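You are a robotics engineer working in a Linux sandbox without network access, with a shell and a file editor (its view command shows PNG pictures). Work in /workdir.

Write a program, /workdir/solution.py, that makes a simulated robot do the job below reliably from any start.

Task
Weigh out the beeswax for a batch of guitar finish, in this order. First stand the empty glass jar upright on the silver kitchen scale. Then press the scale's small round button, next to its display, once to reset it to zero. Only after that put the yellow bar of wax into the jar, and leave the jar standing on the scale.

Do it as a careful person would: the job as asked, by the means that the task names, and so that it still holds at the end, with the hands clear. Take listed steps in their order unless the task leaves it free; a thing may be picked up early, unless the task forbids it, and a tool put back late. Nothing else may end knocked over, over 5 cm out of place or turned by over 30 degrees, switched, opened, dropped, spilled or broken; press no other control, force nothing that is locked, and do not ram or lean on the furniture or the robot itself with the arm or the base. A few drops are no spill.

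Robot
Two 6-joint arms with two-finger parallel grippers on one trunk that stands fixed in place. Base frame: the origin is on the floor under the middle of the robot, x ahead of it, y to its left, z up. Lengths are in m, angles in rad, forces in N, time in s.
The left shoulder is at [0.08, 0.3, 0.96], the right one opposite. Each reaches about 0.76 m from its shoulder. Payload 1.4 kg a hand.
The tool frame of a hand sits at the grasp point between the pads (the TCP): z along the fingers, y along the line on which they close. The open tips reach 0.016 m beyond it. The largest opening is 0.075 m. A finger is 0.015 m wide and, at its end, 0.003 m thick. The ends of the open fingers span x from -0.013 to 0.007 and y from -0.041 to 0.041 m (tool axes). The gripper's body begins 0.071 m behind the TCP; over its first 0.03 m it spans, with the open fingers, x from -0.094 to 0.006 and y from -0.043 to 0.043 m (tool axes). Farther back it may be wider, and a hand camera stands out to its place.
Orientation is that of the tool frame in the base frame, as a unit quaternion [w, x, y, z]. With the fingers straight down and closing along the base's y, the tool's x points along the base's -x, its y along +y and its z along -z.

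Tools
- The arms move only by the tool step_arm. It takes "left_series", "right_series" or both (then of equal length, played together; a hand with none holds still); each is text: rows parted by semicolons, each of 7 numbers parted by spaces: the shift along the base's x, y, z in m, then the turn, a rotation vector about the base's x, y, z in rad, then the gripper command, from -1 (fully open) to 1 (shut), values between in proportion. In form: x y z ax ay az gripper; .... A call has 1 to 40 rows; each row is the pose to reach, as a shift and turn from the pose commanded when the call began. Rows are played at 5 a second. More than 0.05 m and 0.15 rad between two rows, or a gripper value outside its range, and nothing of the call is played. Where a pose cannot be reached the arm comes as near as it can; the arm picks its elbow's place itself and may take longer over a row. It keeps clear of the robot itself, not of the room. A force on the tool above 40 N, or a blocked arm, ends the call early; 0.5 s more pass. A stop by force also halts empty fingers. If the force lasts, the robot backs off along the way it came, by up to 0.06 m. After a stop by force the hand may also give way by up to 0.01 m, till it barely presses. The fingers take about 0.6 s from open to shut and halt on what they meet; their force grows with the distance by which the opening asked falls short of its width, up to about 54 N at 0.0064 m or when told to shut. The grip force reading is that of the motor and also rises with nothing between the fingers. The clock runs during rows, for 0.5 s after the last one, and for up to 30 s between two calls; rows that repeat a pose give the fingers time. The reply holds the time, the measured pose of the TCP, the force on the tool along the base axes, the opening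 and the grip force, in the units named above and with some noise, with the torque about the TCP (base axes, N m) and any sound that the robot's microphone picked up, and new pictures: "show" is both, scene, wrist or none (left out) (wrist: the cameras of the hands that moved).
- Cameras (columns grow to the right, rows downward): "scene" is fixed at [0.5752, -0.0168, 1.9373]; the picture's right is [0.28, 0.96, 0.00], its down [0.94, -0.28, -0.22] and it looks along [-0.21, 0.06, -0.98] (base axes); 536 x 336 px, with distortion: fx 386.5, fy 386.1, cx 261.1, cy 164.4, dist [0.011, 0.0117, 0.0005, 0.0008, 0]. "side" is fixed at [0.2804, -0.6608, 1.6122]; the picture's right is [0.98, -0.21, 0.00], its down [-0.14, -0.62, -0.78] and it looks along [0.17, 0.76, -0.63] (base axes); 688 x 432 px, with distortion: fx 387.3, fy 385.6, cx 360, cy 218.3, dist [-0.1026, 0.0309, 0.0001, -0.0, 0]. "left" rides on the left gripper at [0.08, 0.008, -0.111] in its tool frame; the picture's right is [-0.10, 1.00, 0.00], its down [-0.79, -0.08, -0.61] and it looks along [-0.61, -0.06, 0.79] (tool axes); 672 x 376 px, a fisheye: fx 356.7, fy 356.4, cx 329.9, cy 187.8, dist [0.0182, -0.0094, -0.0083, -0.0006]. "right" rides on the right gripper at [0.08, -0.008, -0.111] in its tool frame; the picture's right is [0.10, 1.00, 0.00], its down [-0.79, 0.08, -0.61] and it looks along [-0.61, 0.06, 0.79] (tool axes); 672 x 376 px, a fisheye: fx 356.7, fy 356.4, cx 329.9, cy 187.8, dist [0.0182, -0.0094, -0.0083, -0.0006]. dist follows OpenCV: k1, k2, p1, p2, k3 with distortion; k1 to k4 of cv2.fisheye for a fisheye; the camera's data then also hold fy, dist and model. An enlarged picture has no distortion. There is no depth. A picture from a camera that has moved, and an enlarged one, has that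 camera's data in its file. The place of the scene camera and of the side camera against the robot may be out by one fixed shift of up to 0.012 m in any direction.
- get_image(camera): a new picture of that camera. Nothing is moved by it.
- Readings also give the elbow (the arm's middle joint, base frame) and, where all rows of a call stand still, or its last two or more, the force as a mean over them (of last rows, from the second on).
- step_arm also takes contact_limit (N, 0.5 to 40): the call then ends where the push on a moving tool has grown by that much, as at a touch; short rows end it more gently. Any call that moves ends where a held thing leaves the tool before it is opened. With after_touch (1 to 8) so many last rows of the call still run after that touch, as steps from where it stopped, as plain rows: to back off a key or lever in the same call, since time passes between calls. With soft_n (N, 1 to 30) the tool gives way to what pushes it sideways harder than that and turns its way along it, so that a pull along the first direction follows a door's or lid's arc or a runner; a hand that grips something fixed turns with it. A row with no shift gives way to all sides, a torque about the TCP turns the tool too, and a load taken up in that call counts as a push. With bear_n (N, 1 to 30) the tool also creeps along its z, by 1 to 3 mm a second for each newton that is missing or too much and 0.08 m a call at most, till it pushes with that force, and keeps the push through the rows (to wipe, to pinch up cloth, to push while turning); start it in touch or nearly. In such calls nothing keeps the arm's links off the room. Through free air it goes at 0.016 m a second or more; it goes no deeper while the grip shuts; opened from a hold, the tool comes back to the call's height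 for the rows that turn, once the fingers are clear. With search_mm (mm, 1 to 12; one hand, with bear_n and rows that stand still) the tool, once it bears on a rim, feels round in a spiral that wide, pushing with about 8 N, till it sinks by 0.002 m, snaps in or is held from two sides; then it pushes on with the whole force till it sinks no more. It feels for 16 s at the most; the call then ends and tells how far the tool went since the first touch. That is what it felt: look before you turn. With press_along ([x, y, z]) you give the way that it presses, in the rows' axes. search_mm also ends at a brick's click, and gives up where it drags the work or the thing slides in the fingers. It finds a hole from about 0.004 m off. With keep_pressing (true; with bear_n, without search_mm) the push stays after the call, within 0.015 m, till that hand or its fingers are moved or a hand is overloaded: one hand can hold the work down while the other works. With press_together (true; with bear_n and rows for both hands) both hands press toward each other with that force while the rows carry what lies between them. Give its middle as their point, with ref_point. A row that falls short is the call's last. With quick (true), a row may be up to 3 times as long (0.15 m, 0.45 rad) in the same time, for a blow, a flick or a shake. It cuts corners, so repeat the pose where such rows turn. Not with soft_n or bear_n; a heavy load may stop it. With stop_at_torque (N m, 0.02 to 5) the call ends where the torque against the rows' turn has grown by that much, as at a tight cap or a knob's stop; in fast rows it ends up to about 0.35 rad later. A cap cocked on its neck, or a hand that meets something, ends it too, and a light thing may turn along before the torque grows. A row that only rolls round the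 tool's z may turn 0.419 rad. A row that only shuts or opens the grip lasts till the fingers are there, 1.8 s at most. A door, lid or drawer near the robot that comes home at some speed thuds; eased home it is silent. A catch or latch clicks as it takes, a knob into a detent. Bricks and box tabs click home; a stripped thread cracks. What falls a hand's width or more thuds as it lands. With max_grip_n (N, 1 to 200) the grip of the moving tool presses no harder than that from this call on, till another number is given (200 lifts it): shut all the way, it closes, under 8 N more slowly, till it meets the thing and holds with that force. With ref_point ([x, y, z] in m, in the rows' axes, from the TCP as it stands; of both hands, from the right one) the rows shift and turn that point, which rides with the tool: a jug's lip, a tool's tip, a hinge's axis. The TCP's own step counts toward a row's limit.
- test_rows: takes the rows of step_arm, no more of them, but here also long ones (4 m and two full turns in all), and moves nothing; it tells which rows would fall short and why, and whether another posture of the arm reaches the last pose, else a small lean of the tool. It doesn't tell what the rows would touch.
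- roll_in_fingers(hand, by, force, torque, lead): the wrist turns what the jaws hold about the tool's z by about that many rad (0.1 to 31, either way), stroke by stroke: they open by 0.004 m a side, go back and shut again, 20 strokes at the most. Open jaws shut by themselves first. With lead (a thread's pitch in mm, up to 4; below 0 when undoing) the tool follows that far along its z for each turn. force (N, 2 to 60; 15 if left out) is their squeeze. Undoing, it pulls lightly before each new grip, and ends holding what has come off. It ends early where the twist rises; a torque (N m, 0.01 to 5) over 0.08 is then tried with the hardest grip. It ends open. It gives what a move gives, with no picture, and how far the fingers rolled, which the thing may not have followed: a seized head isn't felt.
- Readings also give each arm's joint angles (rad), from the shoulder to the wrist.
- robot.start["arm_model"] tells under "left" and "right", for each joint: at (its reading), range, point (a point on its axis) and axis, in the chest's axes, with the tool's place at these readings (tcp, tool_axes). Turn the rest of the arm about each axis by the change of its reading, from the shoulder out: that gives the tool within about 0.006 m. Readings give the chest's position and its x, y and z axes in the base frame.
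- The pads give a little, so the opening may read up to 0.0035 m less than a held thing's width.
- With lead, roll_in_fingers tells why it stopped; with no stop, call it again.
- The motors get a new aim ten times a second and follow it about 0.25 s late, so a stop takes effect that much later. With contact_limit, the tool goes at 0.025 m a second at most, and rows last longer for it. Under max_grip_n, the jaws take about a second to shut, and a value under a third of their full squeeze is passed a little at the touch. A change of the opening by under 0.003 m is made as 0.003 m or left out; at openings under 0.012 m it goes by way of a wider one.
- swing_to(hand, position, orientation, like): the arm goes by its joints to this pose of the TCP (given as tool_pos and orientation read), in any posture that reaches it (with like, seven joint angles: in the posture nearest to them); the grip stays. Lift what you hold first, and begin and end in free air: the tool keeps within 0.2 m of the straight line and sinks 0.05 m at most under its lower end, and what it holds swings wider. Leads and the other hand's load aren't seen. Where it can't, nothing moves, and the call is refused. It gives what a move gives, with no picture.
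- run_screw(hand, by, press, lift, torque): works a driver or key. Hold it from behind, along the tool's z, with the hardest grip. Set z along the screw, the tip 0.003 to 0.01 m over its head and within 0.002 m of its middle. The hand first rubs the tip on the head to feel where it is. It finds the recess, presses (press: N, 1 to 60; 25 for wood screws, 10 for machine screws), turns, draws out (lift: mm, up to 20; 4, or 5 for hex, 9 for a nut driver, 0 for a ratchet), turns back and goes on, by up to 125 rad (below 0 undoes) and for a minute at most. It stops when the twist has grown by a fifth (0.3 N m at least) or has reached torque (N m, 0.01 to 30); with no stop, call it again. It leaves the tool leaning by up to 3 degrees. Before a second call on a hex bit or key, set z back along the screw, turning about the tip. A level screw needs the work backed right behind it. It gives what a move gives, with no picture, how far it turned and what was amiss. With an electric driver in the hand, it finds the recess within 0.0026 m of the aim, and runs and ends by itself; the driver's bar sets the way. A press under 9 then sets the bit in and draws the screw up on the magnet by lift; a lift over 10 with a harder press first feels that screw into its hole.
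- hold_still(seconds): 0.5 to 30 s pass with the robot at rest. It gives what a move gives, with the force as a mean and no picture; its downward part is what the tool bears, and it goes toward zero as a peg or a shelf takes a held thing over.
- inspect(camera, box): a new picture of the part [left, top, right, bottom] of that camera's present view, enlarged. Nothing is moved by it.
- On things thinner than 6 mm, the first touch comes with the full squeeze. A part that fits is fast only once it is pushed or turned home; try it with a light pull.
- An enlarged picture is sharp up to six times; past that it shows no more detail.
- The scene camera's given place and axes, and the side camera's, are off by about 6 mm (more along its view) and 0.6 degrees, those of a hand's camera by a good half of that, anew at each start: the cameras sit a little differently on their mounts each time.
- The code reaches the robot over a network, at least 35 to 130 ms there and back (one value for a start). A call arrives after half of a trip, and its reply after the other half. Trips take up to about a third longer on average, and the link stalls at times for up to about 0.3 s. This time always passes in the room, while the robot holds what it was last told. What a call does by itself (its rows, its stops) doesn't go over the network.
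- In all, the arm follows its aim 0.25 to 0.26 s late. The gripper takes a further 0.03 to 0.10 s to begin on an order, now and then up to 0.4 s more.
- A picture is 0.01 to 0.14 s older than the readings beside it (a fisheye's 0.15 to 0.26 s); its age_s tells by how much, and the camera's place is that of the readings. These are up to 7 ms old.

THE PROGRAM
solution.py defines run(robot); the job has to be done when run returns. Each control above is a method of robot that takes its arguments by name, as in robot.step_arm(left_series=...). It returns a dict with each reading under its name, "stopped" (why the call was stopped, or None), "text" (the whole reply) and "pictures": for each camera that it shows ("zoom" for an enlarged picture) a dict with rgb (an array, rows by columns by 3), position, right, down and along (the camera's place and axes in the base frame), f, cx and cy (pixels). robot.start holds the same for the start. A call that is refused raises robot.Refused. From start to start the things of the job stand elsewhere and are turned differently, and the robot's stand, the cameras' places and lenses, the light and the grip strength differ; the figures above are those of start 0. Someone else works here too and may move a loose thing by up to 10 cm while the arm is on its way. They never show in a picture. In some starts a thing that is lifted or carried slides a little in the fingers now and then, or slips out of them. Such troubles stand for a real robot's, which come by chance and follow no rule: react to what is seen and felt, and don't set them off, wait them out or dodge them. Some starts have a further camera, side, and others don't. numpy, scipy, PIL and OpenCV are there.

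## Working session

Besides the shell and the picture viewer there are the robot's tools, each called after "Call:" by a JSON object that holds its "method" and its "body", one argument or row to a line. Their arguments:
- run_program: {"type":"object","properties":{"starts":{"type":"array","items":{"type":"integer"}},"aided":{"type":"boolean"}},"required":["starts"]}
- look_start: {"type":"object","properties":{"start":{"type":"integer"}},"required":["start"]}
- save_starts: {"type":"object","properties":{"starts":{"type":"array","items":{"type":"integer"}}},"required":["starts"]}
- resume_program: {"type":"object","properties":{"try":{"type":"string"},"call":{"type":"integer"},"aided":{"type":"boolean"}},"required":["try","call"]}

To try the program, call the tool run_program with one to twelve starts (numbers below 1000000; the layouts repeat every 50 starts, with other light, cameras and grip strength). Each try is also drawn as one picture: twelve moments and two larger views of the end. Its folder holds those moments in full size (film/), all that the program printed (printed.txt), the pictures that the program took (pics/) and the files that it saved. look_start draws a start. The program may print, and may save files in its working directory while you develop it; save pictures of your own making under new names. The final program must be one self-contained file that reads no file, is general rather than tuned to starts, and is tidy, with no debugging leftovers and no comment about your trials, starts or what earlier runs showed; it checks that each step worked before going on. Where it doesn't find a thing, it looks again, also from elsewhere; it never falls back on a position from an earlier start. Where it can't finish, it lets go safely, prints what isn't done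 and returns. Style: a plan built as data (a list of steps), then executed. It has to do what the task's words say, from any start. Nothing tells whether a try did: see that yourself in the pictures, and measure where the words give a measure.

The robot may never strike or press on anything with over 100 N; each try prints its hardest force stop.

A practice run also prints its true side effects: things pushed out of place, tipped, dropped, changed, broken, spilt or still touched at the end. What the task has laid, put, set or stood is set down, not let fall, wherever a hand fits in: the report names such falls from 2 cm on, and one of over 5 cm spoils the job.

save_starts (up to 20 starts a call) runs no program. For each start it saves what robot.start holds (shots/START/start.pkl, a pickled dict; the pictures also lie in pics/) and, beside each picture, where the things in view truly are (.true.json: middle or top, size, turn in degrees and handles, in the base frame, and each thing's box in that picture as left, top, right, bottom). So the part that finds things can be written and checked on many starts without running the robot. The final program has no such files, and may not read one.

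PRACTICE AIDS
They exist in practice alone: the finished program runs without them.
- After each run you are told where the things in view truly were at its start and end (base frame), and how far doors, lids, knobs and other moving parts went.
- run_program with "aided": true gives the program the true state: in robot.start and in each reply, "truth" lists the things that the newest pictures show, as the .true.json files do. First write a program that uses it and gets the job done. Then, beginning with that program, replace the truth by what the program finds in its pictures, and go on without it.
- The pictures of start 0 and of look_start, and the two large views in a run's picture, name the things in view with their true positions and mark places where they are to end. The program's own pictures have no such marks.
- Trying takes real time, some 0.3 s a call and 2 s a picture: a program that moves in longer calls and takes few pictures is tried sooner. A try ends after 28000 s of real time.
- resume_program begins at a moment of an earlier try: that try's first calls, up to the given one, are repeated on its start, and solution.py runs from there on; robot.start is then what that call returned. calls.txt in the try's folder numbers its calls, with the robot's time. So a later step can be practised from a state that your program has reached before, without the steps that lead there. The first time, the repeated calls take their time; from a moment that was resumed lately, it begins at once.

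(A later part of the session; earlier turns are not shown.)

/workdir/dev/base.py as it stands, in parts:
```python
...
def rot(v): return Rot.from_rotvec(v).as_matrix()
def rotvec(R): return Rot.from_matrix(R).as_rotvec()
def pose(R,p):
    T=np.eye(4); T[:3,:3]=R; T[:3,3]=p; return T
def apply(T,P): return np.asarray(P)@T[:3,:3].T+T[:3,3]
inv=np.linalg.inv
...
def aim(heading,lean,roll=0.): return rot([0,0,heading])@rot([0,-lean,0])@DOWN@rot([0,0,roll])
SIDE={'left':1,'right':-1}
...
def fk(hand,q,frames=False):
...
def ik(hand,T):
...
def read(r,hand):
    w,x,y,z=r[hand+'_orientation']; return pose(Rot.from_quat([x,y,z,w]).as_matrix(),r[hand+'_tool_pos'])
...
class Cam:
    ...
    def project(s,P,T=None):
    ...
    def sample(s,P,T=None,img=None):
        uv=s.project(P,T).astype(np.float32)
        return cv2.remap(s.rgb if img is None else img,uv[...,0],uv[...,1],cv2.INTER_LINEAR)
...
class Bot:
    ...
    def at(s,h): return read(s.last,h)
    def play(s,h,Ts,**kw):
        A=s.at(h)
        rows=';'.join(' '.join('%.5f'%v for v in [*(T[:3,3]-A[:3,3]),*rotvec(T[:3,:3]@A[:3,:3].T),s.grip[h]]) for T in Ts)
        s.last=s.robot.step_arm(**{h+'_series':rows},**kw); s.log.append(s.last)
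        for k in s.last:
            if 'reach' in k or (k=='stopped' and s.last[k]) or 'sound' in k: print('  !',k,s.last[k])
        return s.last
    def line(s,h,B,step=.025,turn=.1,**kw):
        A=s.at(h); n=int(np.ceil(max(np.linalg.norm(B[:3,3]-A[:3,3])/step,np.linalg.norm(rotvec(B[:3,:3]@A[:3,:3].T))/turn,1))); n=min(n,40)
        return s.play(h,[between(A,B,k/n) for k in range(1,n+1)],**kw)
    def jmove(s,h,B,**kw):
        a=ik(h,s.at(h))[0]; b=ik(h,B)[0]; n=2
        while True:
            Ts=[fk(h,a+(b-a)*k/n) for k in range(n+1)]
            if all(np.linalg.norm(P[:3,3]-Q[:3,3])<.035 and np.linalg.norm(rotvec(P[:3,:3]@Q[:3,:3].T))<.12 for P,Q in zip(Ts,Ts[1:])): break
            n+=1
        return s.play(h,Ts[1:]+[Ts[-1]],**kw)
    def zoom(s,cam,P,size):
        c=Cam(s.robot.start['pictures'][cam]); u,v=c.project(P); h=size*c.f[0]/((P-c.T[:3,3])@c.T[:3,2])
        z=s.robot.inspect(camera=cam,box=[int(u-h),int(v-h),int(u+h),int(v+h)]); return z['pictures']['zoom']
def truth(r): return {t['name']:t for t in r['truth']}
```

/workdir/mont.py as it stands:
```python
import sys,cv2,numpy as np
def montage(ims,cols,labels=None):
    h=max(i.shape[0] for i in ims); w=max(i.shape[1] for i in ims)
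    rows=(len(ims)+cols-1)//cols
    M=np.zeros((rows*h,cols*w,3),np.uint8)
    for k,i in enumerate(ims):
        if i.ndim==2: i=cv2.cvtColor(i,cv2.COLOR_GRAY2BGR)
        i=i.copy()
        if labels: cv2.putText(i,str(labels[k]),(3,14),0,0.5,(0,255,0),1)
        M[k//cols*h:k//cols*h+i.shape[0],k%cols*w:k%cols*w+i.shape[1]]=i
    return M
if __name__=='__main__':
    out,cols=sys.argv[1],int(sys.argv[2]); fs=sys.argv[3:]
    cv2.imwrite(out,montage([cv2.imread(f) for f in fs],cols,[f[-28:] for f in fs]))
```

View /workdir/view/a.png

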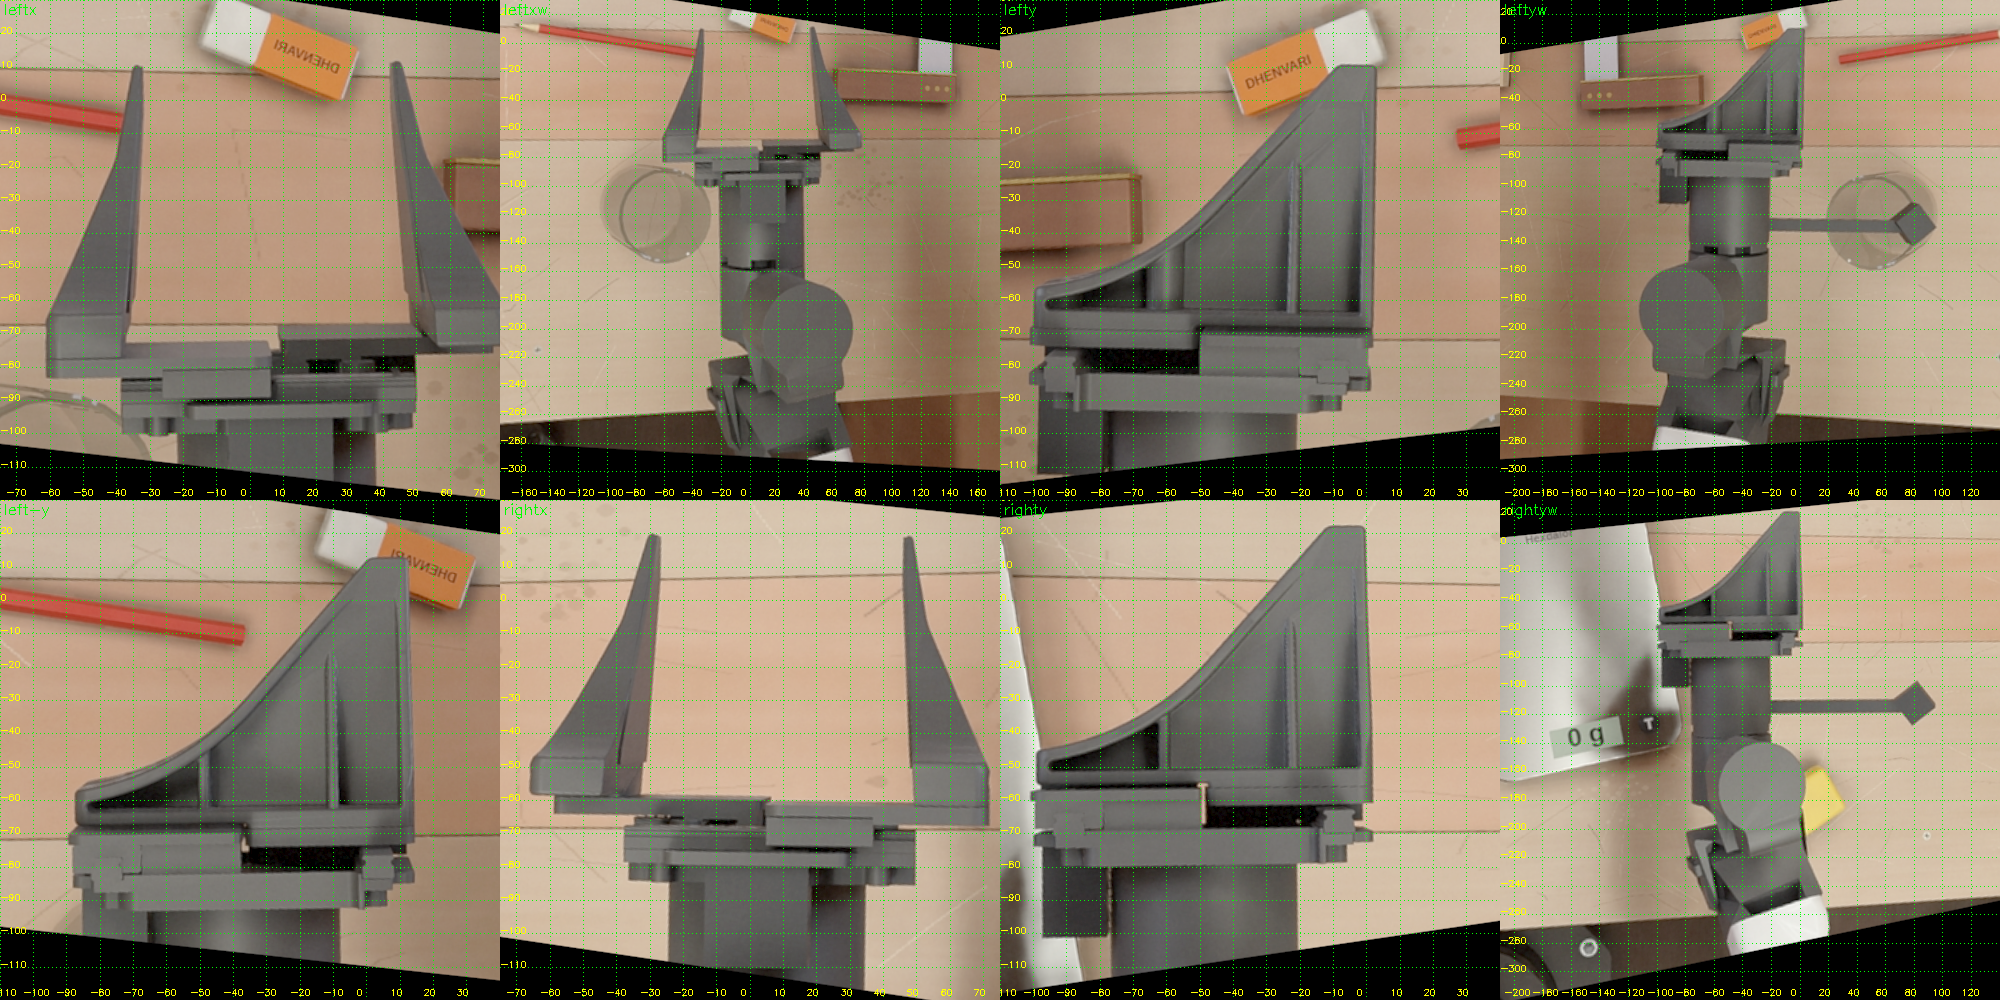

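View /workdir/view/b.png

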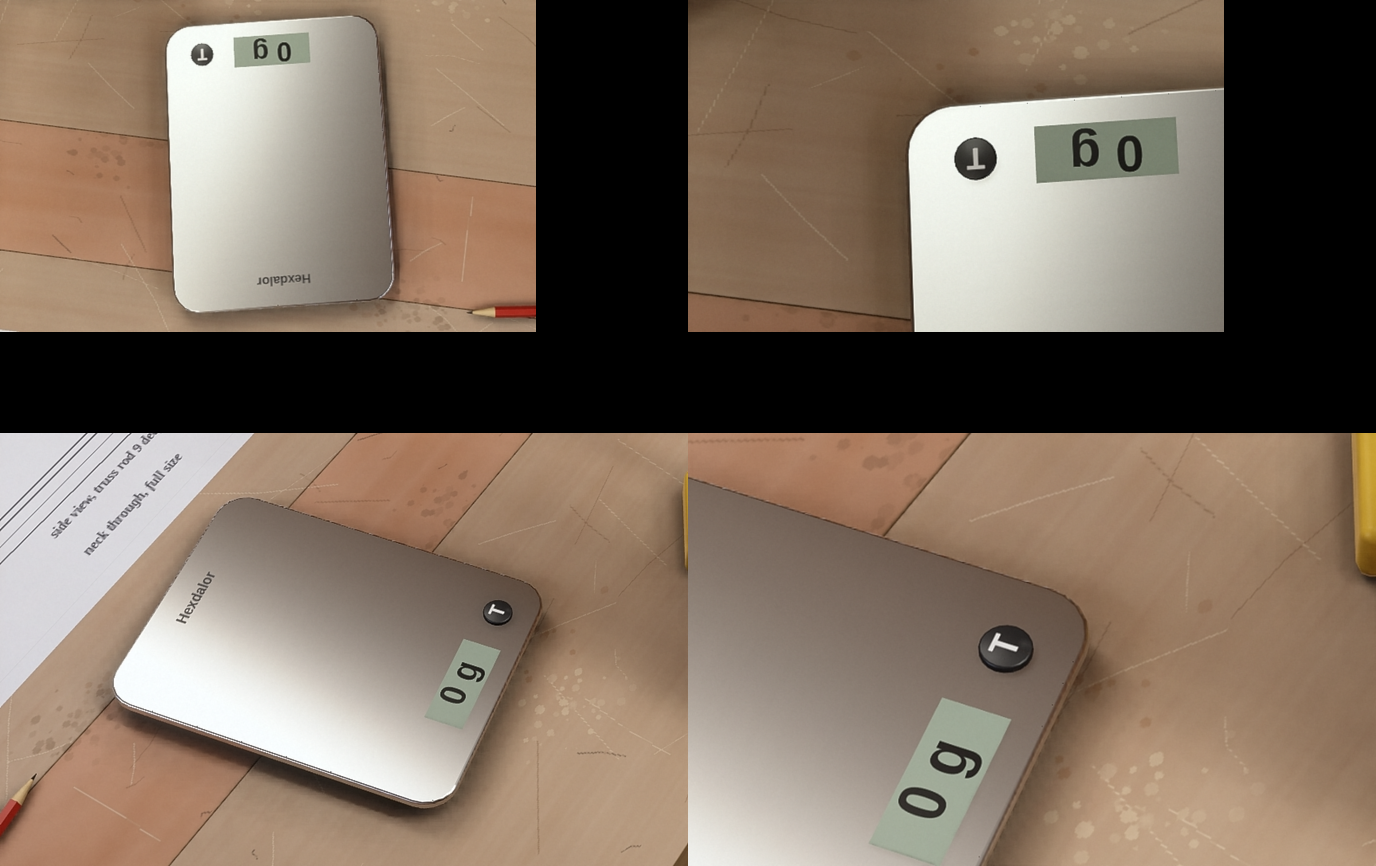

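```bash
cd /workdir/dev; cat > ../solution.py <<'E'
import sys; sys.path.insert(0,'/workdir/dev')
from base import *
def run(robot):
    b=Bot(robot); tr=truth(robot.start); out=[]
    for h in SIDE:
        T=b.at(h); T[2,3]=1.02; b.line(h,T)
        b.jmove(h,pose(aim(0,.7),[.3,.3*SIDE[h],1.15]))
    S=np.array(tr['kitchen scale']['centre'])
    zs=[b.zoom(cam,S,.13) for cam in ('scene','side')]+[robot.get_image(camera=c)['pictures'][c] for c in('scene','side')]
    rng=np.random.default_rng(1)
    for h in SIDE:
      cam=Cam(robot.start['pictures'][h]); M=inv(read(robot.start,h))@cam.T
      n=0
      while n<22:
        P=np.array([rng.uniform(.3,.6),SIDE[h]*rng.uniform(-.08,.3),rng.uniform(1.04,1.16)])
        rad=np.arctan2(P[1]-.3*SIDE[h],P[0]-.06)
        T=pose(aim(rad+rng.uniform(-1.3,1.3),rng.uniform(-.1,.9),rng.uniform(-1.2,1.2)),P)
        if ik(h,T)[1]<.05: continue
        uv=cam.project(S,T@M)
        if not(110<uv[0]<560 and 40<uv[1]<150): continue
        qa,qb=ik(h,b.at(h))[0],ik(h,T)[0]
        pts=np.array([[0,.04,.016],[0,-.04,.016],[.1,0,-.12],[-.09,.06,-.05],[-.09,-.06,-.05]])
        if min(apply(fk(h,qa+(qb-qa)*t),pts)[:,2].min() for t in np.linspace(.1,1,10))<1.025: continue
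        b.jmove(h,T); r=b.play(h,[b.at(h)],show='wrist'); n+=1
        out.append((h,T,r))
        print(h,((b.at(h)-T)[:3,3]*1000).round(1),np.degrees(rotvec(b.at(h)[:3,:3]@T[:3,:3].T)).round(1),r[h+'_wrist_force'],list(r['pictures']))
      z=robot.inspect(camera=h,box=[200,30,460,230]); zs.append(z['pictures']['zoom'])
      b.jmove(h,pose(aim(0,.7),[.3,.3*SIDE[h],1.15]))
    pickle.dump((zs,out),open('log.pkl','wb'))
E
```

```text
(no output)
```

Call:
{"method": "run_program", "body": {
  "starts": [4,6,13,21],
  "aided": true
}}

```text
start 4: the program ran to its end; ended at 178 s after 100 calls; force stops 0; side effects: none; picture: runs/005_start4/film.png
truly, at the start (base frame, m): brush jar middle [0.532, 0.189, 0.955], turned -167.0 degrees; kitchen scale middle [0.596, -0.085, 0.909], turned -79.0 degrees; kitchen scale tare button middle [0.522, -0.155, 0.919], slid to -0.0 (shut 0.0, open 0.002); beeswax bar middle [0.444, -0.294, 0.912], turned -59.0 degrees; try square middle [0.712, 0.433, 0.908], turned -88.0 degrees; eraser middle [0.7, 0.3, 0.906], turned -70.0 degrees; pencil middle [0.68, 0.157, 0.904], turned -82.0 degrees
truly, at the end (base frame, m): brush jar middle [0.532, 0.189, 0.955], turned -167.0 degrees; kitchen scale middle [0.596, -0.085, 0.909], turned -79.0 degrees; kitchen scale tare button middle [0.522, -0.155, 0.919], slid to -0.0 (shut 0.0, open 0.002); beeswax bar middle [0.444, -0.294, 0.912], turned -59.0 degrees; try square middle [0.712, 0.433, 0.908], turned -88.0 degrees
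truly, parts that move: kitchen scale tare button slides from 0 (shut) to 2 (open) mm: -0 at the start, -0 to -0 on the way, -0 at the end
.5  2.   0.5] [-0.4 -0.4  0.5] [-0.7, -0.5, -0.8] ['left']
left [-1.8 -5.3 -0.4] [ 0.4  0.6 -0.4] [3.0, -1.7, 2.7] ['left']
left [-1.7  4.7  2.8] [ 0.1 -0.5  0.3] [-4.0, 1.4, -4.0] ['left']
left [ 2.4 -1.1 -2.2] [0.3 0.6 0.5] [2.6, 0.3, 1.9] ['left']
left [-4.8  0.3 -1. ] [ 0.7 -0.5 -0.6] [-4.2, 0.3, -2.3] ['left']
left [ 5.6 -3.7 -1.7] [-0.7  0.   0.2] [1.3, 0.6, 0.0] ['left']
left [-1.5  4.7  4. ] [ 0.  -0.4 -0.3] [-2.2, 1.6, -2.7] ['left']
left [-0.6  0.9 -0.5] [-0.3  0.1 -0.1] [-2.2, 3.5, -3.9] ['left']
left [-0.8 -3.2  2.4] [ 0.  -0.6  0.5] [0.9, -1.2, 1.9] ['left']
left [ 2.8 -0.2 -2.7] [ 0.4  0.1 -0.1] [2.3, -1.4, 2.8] ['left']
left [-2.3  2.1 -1. ] [-0.4  0.   0.1] [-1.2, -1.4, -0.4] ['left']
left [0.3 0.8 1.7] [-0.1  0.7  0.1] [-1.6, 1.5, -2.7] ['left']
left [ 0.9 -1.9 -1.3] [ 1.1  0.  -0.3] [2.5, 0.9, 1.5] ['left']
left [-1.8  2.4  0.1] [-0.8  0.3 -0.1] [-3.1, 1.6, -1.4] ['left']
left [ 0.9 -2.3  2.8] [-0.4 -0.9 -0.1] [-2.5, 3.0, -4.4] ['left']
left [-1.6  1.3  4.1] [-0.4  0.2  0.2] [-1.0, -0.9, 1.3] ['left']
right [0.  0.2 5.9] [ 0.2 -1.5 -0.3] [-0.6, -1.2, 0.6] ['right']
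right [-0.8 -1.7 -2.4] [-0.3  0.2 -0.6] [-2.7, -1.7, -2.9] ['right']
right [-2.6 -1.5  0.1] [-0.   0.6  0.8] [-1.2, -2.8, -1.0] ['right']
right [2.5 4.  1.9] [ 0.5 -0.1 -0.1] [0.3, 0.9, 0.8] ['right']
right [ 2.9  0.4 -3.9] [0.2 0.7 0.7] [4.4, 0.0, 2.4] ['right']
right [-3.9 -3.2  2.9] [-0.2  0.2 -0.5] [-3.1, -5.3, -2.1] ['right']
right [ 3.7  5.  -1.3] [-0.6 -0.1  0.1] [1.2, 1.7, 3.1] ['right']
right [-4.  -4.5  1.5] [-0.   0.2 -0.7] [-3.8, -1.0, -3.7] ['right']
right [ 3.6  2.7 -2.4] [-0.6  0.   0.4] [3.3, 1.9, 2.7] ['right']
right [-0.5 -2.3  1.2] [0.3 0.2 0.3] [2.1, 1.4, 2.9] ['right']
right [-1.4 -0.1  3.1] [ 0.4 -0.9 -0.1] [-3.3, -4.5, -4.4] ['right']
right [ 2.5  0.8 -6.5] [ 0.1  0.2 -0.3] [1.6, -0.4, 1.9] ['right']
right [-0.6  1.6  4.8] [-0.8 -0.1  0.1] [1.2, 0.6, 2.1] ['right']
right [-1.4 -2.3 -0.3] [-0.1  0.4 -0.4] [1.9, 1.8, 3.1] ['right']
right [-0.3  1.2 -1.3] [-0.4 -0.2  0.4] [-0.3, -1.2, -0.5] ['right']
right [-2.9 -0.2  0.9] [0.3 0.2 0. ] [-3.3, -0.5, -2.3] ['right']
right [ 2.7  1.8 -0.1] [-0.4  0.3 -0.5] [2.7, 1.5, 2.5] ['right']
right [-0.4 -2.8  2.1] [ 0.8 -0.8 -0.1] [-2.8, -2.0, -1.9] ['right']
right [ 5.4  1.  -5.8] [-0.5 -0.   0.9] [2.0, -0.3, 0.9] ['right']
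right [-4.1  1.4  2.8] [ 0.6  0.7 -0.1] [1.9, 2.3, 2.2] ['right']
right [-2.4 -4.6  1.5] [-0.4 -0.9 -0.4] [-3.1, -0.8, -1.7] ['right']
right [ 4.9  4.7 -1.1] [0.3 0.2 0.3] [4.6, 1.5, 3.1] ['right']

start 6: the program ran to its end; ended at 175 s after 100 calls; force stops 0; side effects: none; picture: runs/005_start6/film.png
truly, at the start (base frame, m): brush jar middle [0.65, 0.232, 0.955], turned 24.0 degrees; kitchen scale middle [0.6, -0.067, 0.909], turned -103.0 degrees; kitchen scale tare button middle [0.504, -0.101, 0.919], slid to -0.0 (shut 0.0, open 0.002); beeswax bar middle [0.539, -0.307, 0.912], turned 49.0 degrees; try square middle [0.762, 0.433, 0.908], turned -88.0 degrees; eraser middle [0.75, 0.3, 0.906], turned -70.0 degrees; pencil middle [0.73, 0.157, 0.904], turned -82.0 degrees
truly, at the end (base frame, m): brush jar middle [0.65, 0.232, 0.955], turned 24.0 degrees; kitchen scale middle [0.6, -0.067, 0.909], turned -103.0 degrees; kitchen scale tare button middle [0.504, -0.101, 0.919], slid to -0.0 (shut 0.0, open 0.002); beeswax bar middle [0.539, -0.307, 0.912], turned 49.0 degrees
truly, parts that move: kitchen scale tare button slides from 0 (shut) to 2 (open) mm: -0 at the start, -0 to -0 on the way, -0 at the end

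left [-1.8 -0.5  2.8] [-0.6 -0.  -0.3] [2.6, -1.8, 2.8] ['left']
left [-1.6  1.4  2.3] [ 0.1 -0.8  0.2] [-0.4, 0.2, -0.7] ['left']
left [2.4 2.9 0.5] [0.2 0.2 0.7] [2.6, 0.0, 2.8] ['left']
left [-4.8 -1.6 -0.1] [ 0.5 -0.3 -0.6] [-3.9, 0.2, -2.0] ['left']
left [ 6.5 -0.3 -0.1] [-0.3  0.3  0.1] [2.6, -0.1, 1.1] ['left']
left [-2.4  0.2  0. ] [ 0.1 -0.3  0. ] [-2.6, 0.3, -2.8] ['left']
left [-1.2 -0.5  1. ] [-0.1 -0.1 -0.2] [-0.6, 1.7, -1.9] ['left']
left [-0.2 -0.1  3.3] [ 0.  -0.8  0.7] [-0.3, -1.6, 2.7] ['left']
left [ 2.   1.7 -1.9] [-0.5 -0.3 -0.6] [-1.0, 5.0, -2.3] ['left']
left [ 0.9 -2.1 -2. ] [0.4 0.1 0.7] [1.5, -0.7, 3.2] ['left']
left [-2.7  0.9 -2. ] [-0.2 -0.1 -0.3] [-0.5, -0.7, -1.4] ['left']
left [0.5 0.4 1.1] [-0.3  0.7  0.2] [-1.5, 2.4, -3.6] ['left']
left [ 2.3 -1.1  0.5] [ 1.  -0.1 -0.5] [2.9, 0.6, 1.9] ['left']
left [-2.3  3.1  0.9] [-0.6  0.2 -0. ] [-3.6, 2.0, -1.4] ['left']
left [ 1.6 -1.1  0.1] [-0.5 -0.8  0.1] [-2.4, 3.7, -4.8] ['left']
left [-2.  -2.2  5.9] [-0.3  0.2  0.1] [-1.3, -0.5, 1.1] ['left']
right [ 1.3 -3.3  4.3] [-0.2 -0.9 -0.6] [0.0, -0.7, 2.1] ['right']
right [-0.3  0.  -3.3] [ 0.1  0.2 -0.4] [-2.8, -1.2, -2.4] ['right']
right [0.  0.3 3.4] [0.7 0.4 0.8] [-0.1, -3.9, -1.7] ['right']
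right [ 0.8  2.6 -6.1] [ 0.2 -0.2 -0.2] [-1.7, 1.1, -2.0] ['right']
right [0.  1.1 1.1] [-0.   0.2  0.7] [2.8, 0.4, 2.1] ['right']
right [-0.3 -1.8  3.1] [-0.1  0.1 -0.2] [-3.2, -4.2, -1.9] ['right']
right [ 2.9  2.6 -1. ] [-0.6 -0.1  0.2] [1.6, 2.3, 2.6] ['right']
right [-6.  -4.   0.8] [-0.2  0.3 -0.7] [-3.9, -2.2, -4.2] ['right']
right [ 4.7  0.9 -3. ] [-0.6 -0.1  0.4] [2.6, 2.0, 2.6] ['right']
right [-0.9 -0.7  0.2] [ 0.1 -0.2  0.2] [2.3, 0.8, 2.0] ['right']
right [0.  0.1 3.5] [ 0.5 -0.6 -0.4] [-2.2, -3.5, -4.1] ['right']
right [-0.6  1.7 -3.3] [0.2 0.2 0.2] [2.3, -1.0, 0.4] ['right']
right [3.  0.9 2.7] [-0.4  0.1  0.3] [2.2, -0.1, 1.8] ['right']
right [-3.3 -0.7 -1.2] [-0.3  0.3 -0.6] [1.3, 0.7, 2.7] ['right']
right [ 0.5 -0.8 -1.3] [ 0.1 -0.5  0.2] [-0.9, -1.5, -3.3] ['right']
right [-5.   1.3  1.1] [-0.3  0.2 -0.1] [-3.4, -1.3, -3.5] ['right']
right [ 0.9 -1.7  1.1] [-0.4 -0.1 -0.2] [-3.3, -1.4, -1.5] ['right']
right [ 8.  -0.3 -3.5] [-0.7 -0.4 -0.2] [0.5, 0.2, -0.2] ['right']
right [-3.1  2.9 -1.1] [0.8 0.7 0.2] [2.4, 2.7, 3.2] ['right']
right [-1.8 -1.7  3.3] [ 0.1  0.2 -0.1] [1.1, 1.7, 2.9] ['right']
right [ 1.2 -3.4  2.6] [-0.7 -0.9 -0.2] [-4.2, -1.2, -3.5] ['right']
right [ 1.1  4.6 -4.6] [0.5 0.6 0.2] [3.9, 1.0, 2.8] ['right']

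start 13: the program ran to its end; ended at 184 s after 100 calls; force stops 0; side effects: none; picture: runs/005_start13/film.png
truly, at the start (base frame, m): brush jar middle [0.644, 0.277, 0.955], turned -171.0 degrees; kitchen scale middle [0.568, 0.017, 0.909], turned -94.0 degrees; kitchen scale tare button middle [0.478, -0.032, 0.919], slid to -0.0 (shut 0.0, open 0.002); beeswax bar middle [0.624, -0.345, 0.912], turned -138.0 degrees; try square middle [0.762, 0.433, 0.908], turned -88.0 degrees; pencil middle [0.73, 0.157, 0.904], turned -82.0 degrees; eraser middle [0.75, 0.3, 0.906], turned -70.0 degrees
truly, at the end (base frame, m): brush jar middle [0.644, 0.277, 0.955], turned -171.0 degrees; kitchen scale middle [0.568, 0.017, 0.909], turned -94.0 degrees; kitchen scale tare button middle [0.478, -0.032, 0.919], slid to -0.0 (shut 0.0, open 0.002); beeswax bar middle [0.624, -0.345, 0.912], turned -138.0 degrees
truly, parts that move: kitchen scale tare button slides from 0 (shut) to 2 (open) mm: -0 at the start, -0 to -0 on the way, -0 at the end
ft [-2.7  0.5  5.7] [-0.7  0.   0.4] [-2.2, 0.4, -3.2] ['left']
left [ 0.3 -2.3 -1.9] [ 0.6  0.7 -0.1] [1.8, -2.1, 3.1] ['left']
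left [0.  1.8 0.5] [ 0.2 -0.3 -0.4] [2.6, -0.3, 2.2] ['left']
left [-2.5  2.   0.5] [-0.1 -0.   0.8] [-3.2, -0.2, -4.7] ['left']
left [ 3.4 -2.4 -3.1] [-0.3  0.2 -0.7] [2.3, -2.6, 3.6] ['left']
left [-0.2  0.7  3.8] [-0.  -0.2  0.5] [0.9, -1.6, 2.5] ['left']
left [-2.3  0.  -0.9] [ 0.3 -0.2 -0.8] [-1.2, -0.1, -0.7] ['left']
left [ 2.6  0.9 -1.8] [-0.3  0.8  0.8] [2.3, -1.1, 1.4] ['left']
left [-1.8  1.1  2.5] [ 0.6 -0.3 -0.2] [-0.4, 0.3, 0.3] ['left']
left [ 1.2 -0.3 -0.6] [-0.2  0.3 -0.1] [-2.2, 3.1, -3.2] ['left']
left [-1.7 -1.7 -0.3] [-0.2 -0.1  0.5] [2.5, -2.7, 3.4] ['left']
left [1.5 2.1 1.7] [ 0.  -0.1 -0.4] [-0.6, 3.9, -2.7] ['left']
left [-0.  -1.3 -1.7] [ 0.6 -0.1  0.7] [1.2, -0.9, 1.6] ['left']
left [-1.1  1.   0. ] [-0.8  0.6 -0.2] [-2.9, 2.0, -2.5] ['left']
left [ 6.4 -0.4  0.4] [ 0.8 -0.7 -0.3] [1.9, -1.2, 1.2] ['left']
left [-3.9  1.4 -1.1] [0.2 0.2 0.3] [-2.6, -0.4, -2.4] ['left']
right [0.1 0.8 3.7] [ 0.3 -0.6 -0. ] [-4.8, 2.0, -2.7] ['right']
right [ 1.3 -1.9 -1.4] [0.5 0.6 0.3] [3.1, -0.8, 3.9] ['right']
right [-2.   4.3  0.2] [ 0.5 -0.3  0. ] [-6.1, -0.2, -4.3] ['right']
right [ 4.3 -2.3 -1. ] [-0.2  0.3  0.4] [0.4, -0.5, -0.7] ['right']
right [-2.2 -1.5  2.1] [ 0.7 -0.1 -0.3] [0.7, 0.7, 1.1] ['right']
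right [ 0.2 -1.9  0.9] [-0.5 -0.1  0.4] [-1.1, -2.4, 0.0] ['right']
right [-0.1  2.3 -1.6] [ 0.7  0.5 -0.3] [-3.4, -3.2, -3.1] ['right']
right [ 0.2  0.9 -6.8] [-1.4  0.4 -0.4] [2.8, 2.8, 0.7] ['right']
right [3.2 0.2 5.8] [ 0.5 -0.4  0.7] [2.1, -0.3, 1.5] ['right']
right [-4.6 -0.2  0.9] [ 0.4 -0.2 -0. ] [-3.9, 1.5, -4.5] ['right']
right [ 2.1 -0.  -3.2] [0.2 0.9 0.9] [4.1, -0.8, 2.6] ['right']
right [-1.7  0.4  3.3] [ 0.6 -1.1 -0.4] [-2.3, -1.9, -1.8] ['right']
right [ 1.1  0.9 -1.9] [0.4 0.7 0.5] [1.0, 1.0, 1.5] ['right']
right [-0.4 -1.7  0.2] [ 0.5  0.8 -0.4] [2.3, 1.2, 2.9] ['right']
right [-0.4  0.1  4.2] [ 0.1 -0.8  0.6] [0.5, -0.6, 0.9] ['right']
right [ 1.   0.1 -5.2] [-1.   0.5  0.2] [3.9, 1.4, 3.0] ['right']
right [ 0.3 -1.1 -0.2] [0.3 0.1 0.3] [2.0, 1.5, 2.0] ['right']
right [-3.6  0.8  1. ] [ 0.3  0.5 -0.1] [-1.7, 1.5, -0.5] ['right']
right [ 2.9 -1.1  0.1] [ 0.4 -0.   0.3] [1.1, -0.9, 2.7] ['right']
right [-3.7  0.9 -1.5] [-0.6 -0.1  0.1] [-2.0, -1.3, -1.7] ['right']
right [2.6 0.8 2.4] [-0.  -0.4 -0. ] [-3.6, -0.6, -3.6] ['right']
right [ 1.8 -2.6 -0.1] [-0.4 -0.2 -0.5] [1.4, 2.1, 2.7] ['right']

start 21: the program ran to its end; ended at 175 s after 100 calls; force stops 0; side effects: none; picture: runs/005_start21/film.png
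truly, at the start (base frame, m): brush jar middle [0.537, 0.3, 0.955], turned -84.0 degrees; kitchen scale middle [0.636, -0.038, 0.909], turned -82.0 degrees; kitchen scale tare button middle [0.559, -0.105, 0.919], slid to -0.0 (shut 0.0, open 0.002); beeswax bar middle [0.567, -0.206, 0.912], turned 26.0 degrees; pencil middle [0.73, 0.207, 0.904], turned -82.0 degrees; try square middle [0.762, 0.483, 0.908], turned -88.0 degrees; eraser middle [0.75, 0.35, 0.906], turned -70.0 degrees
truly, at the end (base frame, m): brush jar middle [0.537, 0.3, 0.955], turned -84.0 degrees; kitchen scale middle [0.636, -0.038, 0.909], turned -82.0 degrees; kitchen scale tare button middle [0.559, -0.105, 0.919], slid to -0.0 (shut 0.0, open 0.002); beeswax bar middle [0.567, -0.206, 0.912], turned 26.0 degrees
truly, parts that move: kitchen scale tare button slides from 0 (shut) to 2 (open) mm: -0 at the start, -0 to -0 on the way, -0 at the end
5] [ 0.3  0.9 -0.4] [0.0, 0.1, 0.0] ['left']
left [ 1.   1.8 -0.8] [ 0.5  0.2 -0.1] [3.1, -1.5, 3.1] ['left']
left [-1.3 -1.6  3.8] [-0.4 -0.9  0.6] [-4.9, 0.6, -4.6] ['left']
left [ 2.6  0.  -5.1] [-0.4  0.5 -0.4] [2.2, -2.3, 2.3] ['left']
left [-1.6  1.1  0.7] [ 0.4 -0.   0.5] [1.5, -2.5, 3.1] ['left']
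left [-2.1 -4.1  1.7] [ 0.5 -0.5 -0.6] [-4.3, -0.4, -3.5] ['left']
left [ 2.5  4.1 -2.5] [0.2 0.9 1.3] [2.1, -1.1, 1.1] ['left']
left [ 2.4 -2.1  1.6] [ 0.  -0.3 -0.9] [3.0, -0.6, 0.9] ['left']
left [-3.2  2.1  1.7] [ 0.  -0.6 -0.3] [-2.0, 2.0, -3.4] ['left']
left [-1.  -0.1 -0.5] [0.3 0.3 0.7] [-1.0, -0.5, -0.4] ['left']
left [0.7 0.3 3.6] [-0.2  0.   0.1] [-5.7, 0.7, -4.1] ['left']
left [ 3.7 -1.4 -4.5] [-0.4  0.6 -0.5] [2.8, -2.3, 2.4] ['left']
left [-6.4  0.2  1. ] [-0.   0.   0.2] [-0.6, -0.1, 0.4] ['left']
left [2.8 2.  1.5] [ 0.1  0.1 -0.1] [-0.7, 2.8, -1.0] ['left']
left [ 0.4 -1.2 -2.8] [0.3 0.2 0.4] [2.5, 0.0, 1.7] ['left']
left [-1.8  0.   1.9] [-0.6 -0.8 -0.3] [-5.4, 2.2, -5.0] ['left']
right [-4.3  0.   1.1] [ 0.3  0.1 -0.3] [-4.1, -0.4, -2.7] ['right']
right [ 3.6  0.6 -0.4] [ 0.1 -0.6  0.3] [-1.4, -1.2, -0.7] ['right']
right [-4.2  1.3  0.6] [-0.8  0.2 -0.3] [-4.4, 1.9, -3.5] ['right']
right [ 4.1 -1.7  2.3] [ 0.4 -0.2  0.7] [-2.0, -0.7, -0.5] ['right']
right [ 3.6  2.2 -3.7] [-0.3 -0.4  0.3] [2.3, 1.1, 2.1] ['right']
right [-3.7 -1.   2.3] [ 0.5  0.5 -0.3] [-4.4, -0.2, -2.4] ['right']
right [ 4.8 -1.9 -2. ] [-0.1 -0.1  0.3] [2.8, 0.1, 3.2] ['right']
right [-5.2  0.8  4.5] [ 0.7 -0.3 -0.6] [0.3, -0.1, 0.8] ['right']
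right [ 0.2 -1.9 -3.2] [-0.4  0.5  1. ] [-3.2, -5.2, -3.2] ['right']
right [-1.   3.2 -2.9] [-0.9  0.4 -0.8] [3.5, 3.7, 1.1] ['right']
right [ 1.  -1.3  1.7] [-0.1 -0.6  0.3] [2.3, 1.2, 3.3] ['right']
right [ 1.1 -0.8  0.6] [ 0.6 -0.2  0.2] [-1.8, -3.8, -4.1] ['right']
right [-0.2  1.7 -4.6] [ 0.   0.  -0.3] [-1.1, 1.2, -3.1] ['right']
right [-0.2 -0.2  3.6] [-0.1 -0.2  0.2] [1.5, -0.1, 0.5] ['right']
right [-0.7 -0.4  3.3] [ 0.1  0.  -0. ] [-3.7, -4.5, -3.9] ['right']
right [-1.3  1.4 -0.3] [ 0.4 -0.9 -0. ] [-3.9, -0.8, -3.0] ['right']
right [ 2.   1.2 -4.1] [0.6 0.2 0.4] [2.2, 3.0, 1.8] ['right']
right [-1.7 -2.5  3. ] [ 0.  -0.4 -0.5] [-2.2, -2.3, -3.6] ['right']
right [ 3.8  0.3 -2.5] [-0.2  0.7  0.6] [2.6, 1.1, 2.1] ['right']
right [-2.9 -1.9  3.5] [-0.  -0.7 -0.2] [-2.9, -4.2, -4.1] ['right']
right [ 2.   2.4 -5.9] [ 0.3  0.6 -0.5] [2.3, -0.5, 1.8] ['right']
right [ 0.3 -0.3  2.7] [-0.8 -0.2  0.2] [0.9, 0.6, 0.2] ['right']
```

```bash
cd /workdir/dev; cat > v1.py <<'E'
from base import *
import sys; sys.path.insert(0,'..')
from mont import montage
ims=[]
for n in (4,21):
    zs,out=pickle.load(open(f'../runs/005_start{n}/log.pkl','rb'))
    for k in (3,21): h,T,r=out[k]; ims.append(r['pictures'][h]['rgb'][...,::-1])
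    ims.append(zs[4]['rgb'][...,::-1]); print({k:v for k,v in zs[4].items() if k!='rgb'},{k:v for k,v in r['pictures'][h].items() if k!='rgb'})
cv2.imwrite('../view/a.png',montage(ims,3))
# scale geometry
L=pickle.load(open('../runs/004_start4/log.pkl','rb'))
c=Cam(L[0][2]); S=pose(rot([0,0,np.radians(11)]),[.596,-.085,.918])
g=np.arange(-.13,.13,.0004); X,Y=np.meshgrid(-g,-g,indexing='ij')
im=c.sample(apply(S,np.stack([X,Y,0*X],-1)))[...,::-1].copy(); im[::25,::5]=(0,0,255); im[::5,::25]=(0,0,255)
cv2.imwrite('../view/b.png',im)
E
python3 v1.py
```

```text
{'position': array([0.3196, 0.0808, 1.0938]), 'right': array([0.6722, 0.7193, 0.1757]), 'down': array([ 0.0674, -0.2958,  0.9529]), 'along': array([ 0.7374, -0.6286, -0.2474]), 'f': 823.3, 'cx': 335.6, 'cy': 488.9, 'age_s': 0.181} {'position': array([0.3196, 0.0808, 1.0938]), 'right': array([0.6722, 0.7193, 0.1757]), 'down': array([ 0.0674, -0.2958,  0.9529]), 'along': array([ 0.7374, -0.6286, -0.2474]), 'f': 356.7, 'cx': 329.9, 'cy': 187.8, 'fy': 356.4, 'dist': array([ 0.0182, -0.0094, -0.0083, -0.0006]), 'model': 'fisheye', 'age_s': 0.198}
{'position': array([0.3729, 0.1074, 1.1485]), 'right': array([ 0.2917,  0.8341, -0.4682]), 'down': array([0.387 , 0.3448, 0.8552]), 'along': array([ 0.8747, -0.4306, -0.2222]), 'f': 823.3, 'cx': 335.6, 'cy': 488.9, 'age_s': 0.162} {'position': array([0.3729, 0.1074, 1.1485]), 'right': array([ 0.2917,  0.8341, -0.4682]), 'down': array([0.387 , 0.3448, 0.8552]), 'along': array([ 0.8747, -0.4306, -0.2222]), 'f': 356.7, 'cx': 329.9, 'cy': 187.8, 'fy': 356.4, 'dist': array([ 0.0182, -0.0094, -0.0083, -0.0006]), 'model': 'fisheye', 'age_s': 0.182}
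```

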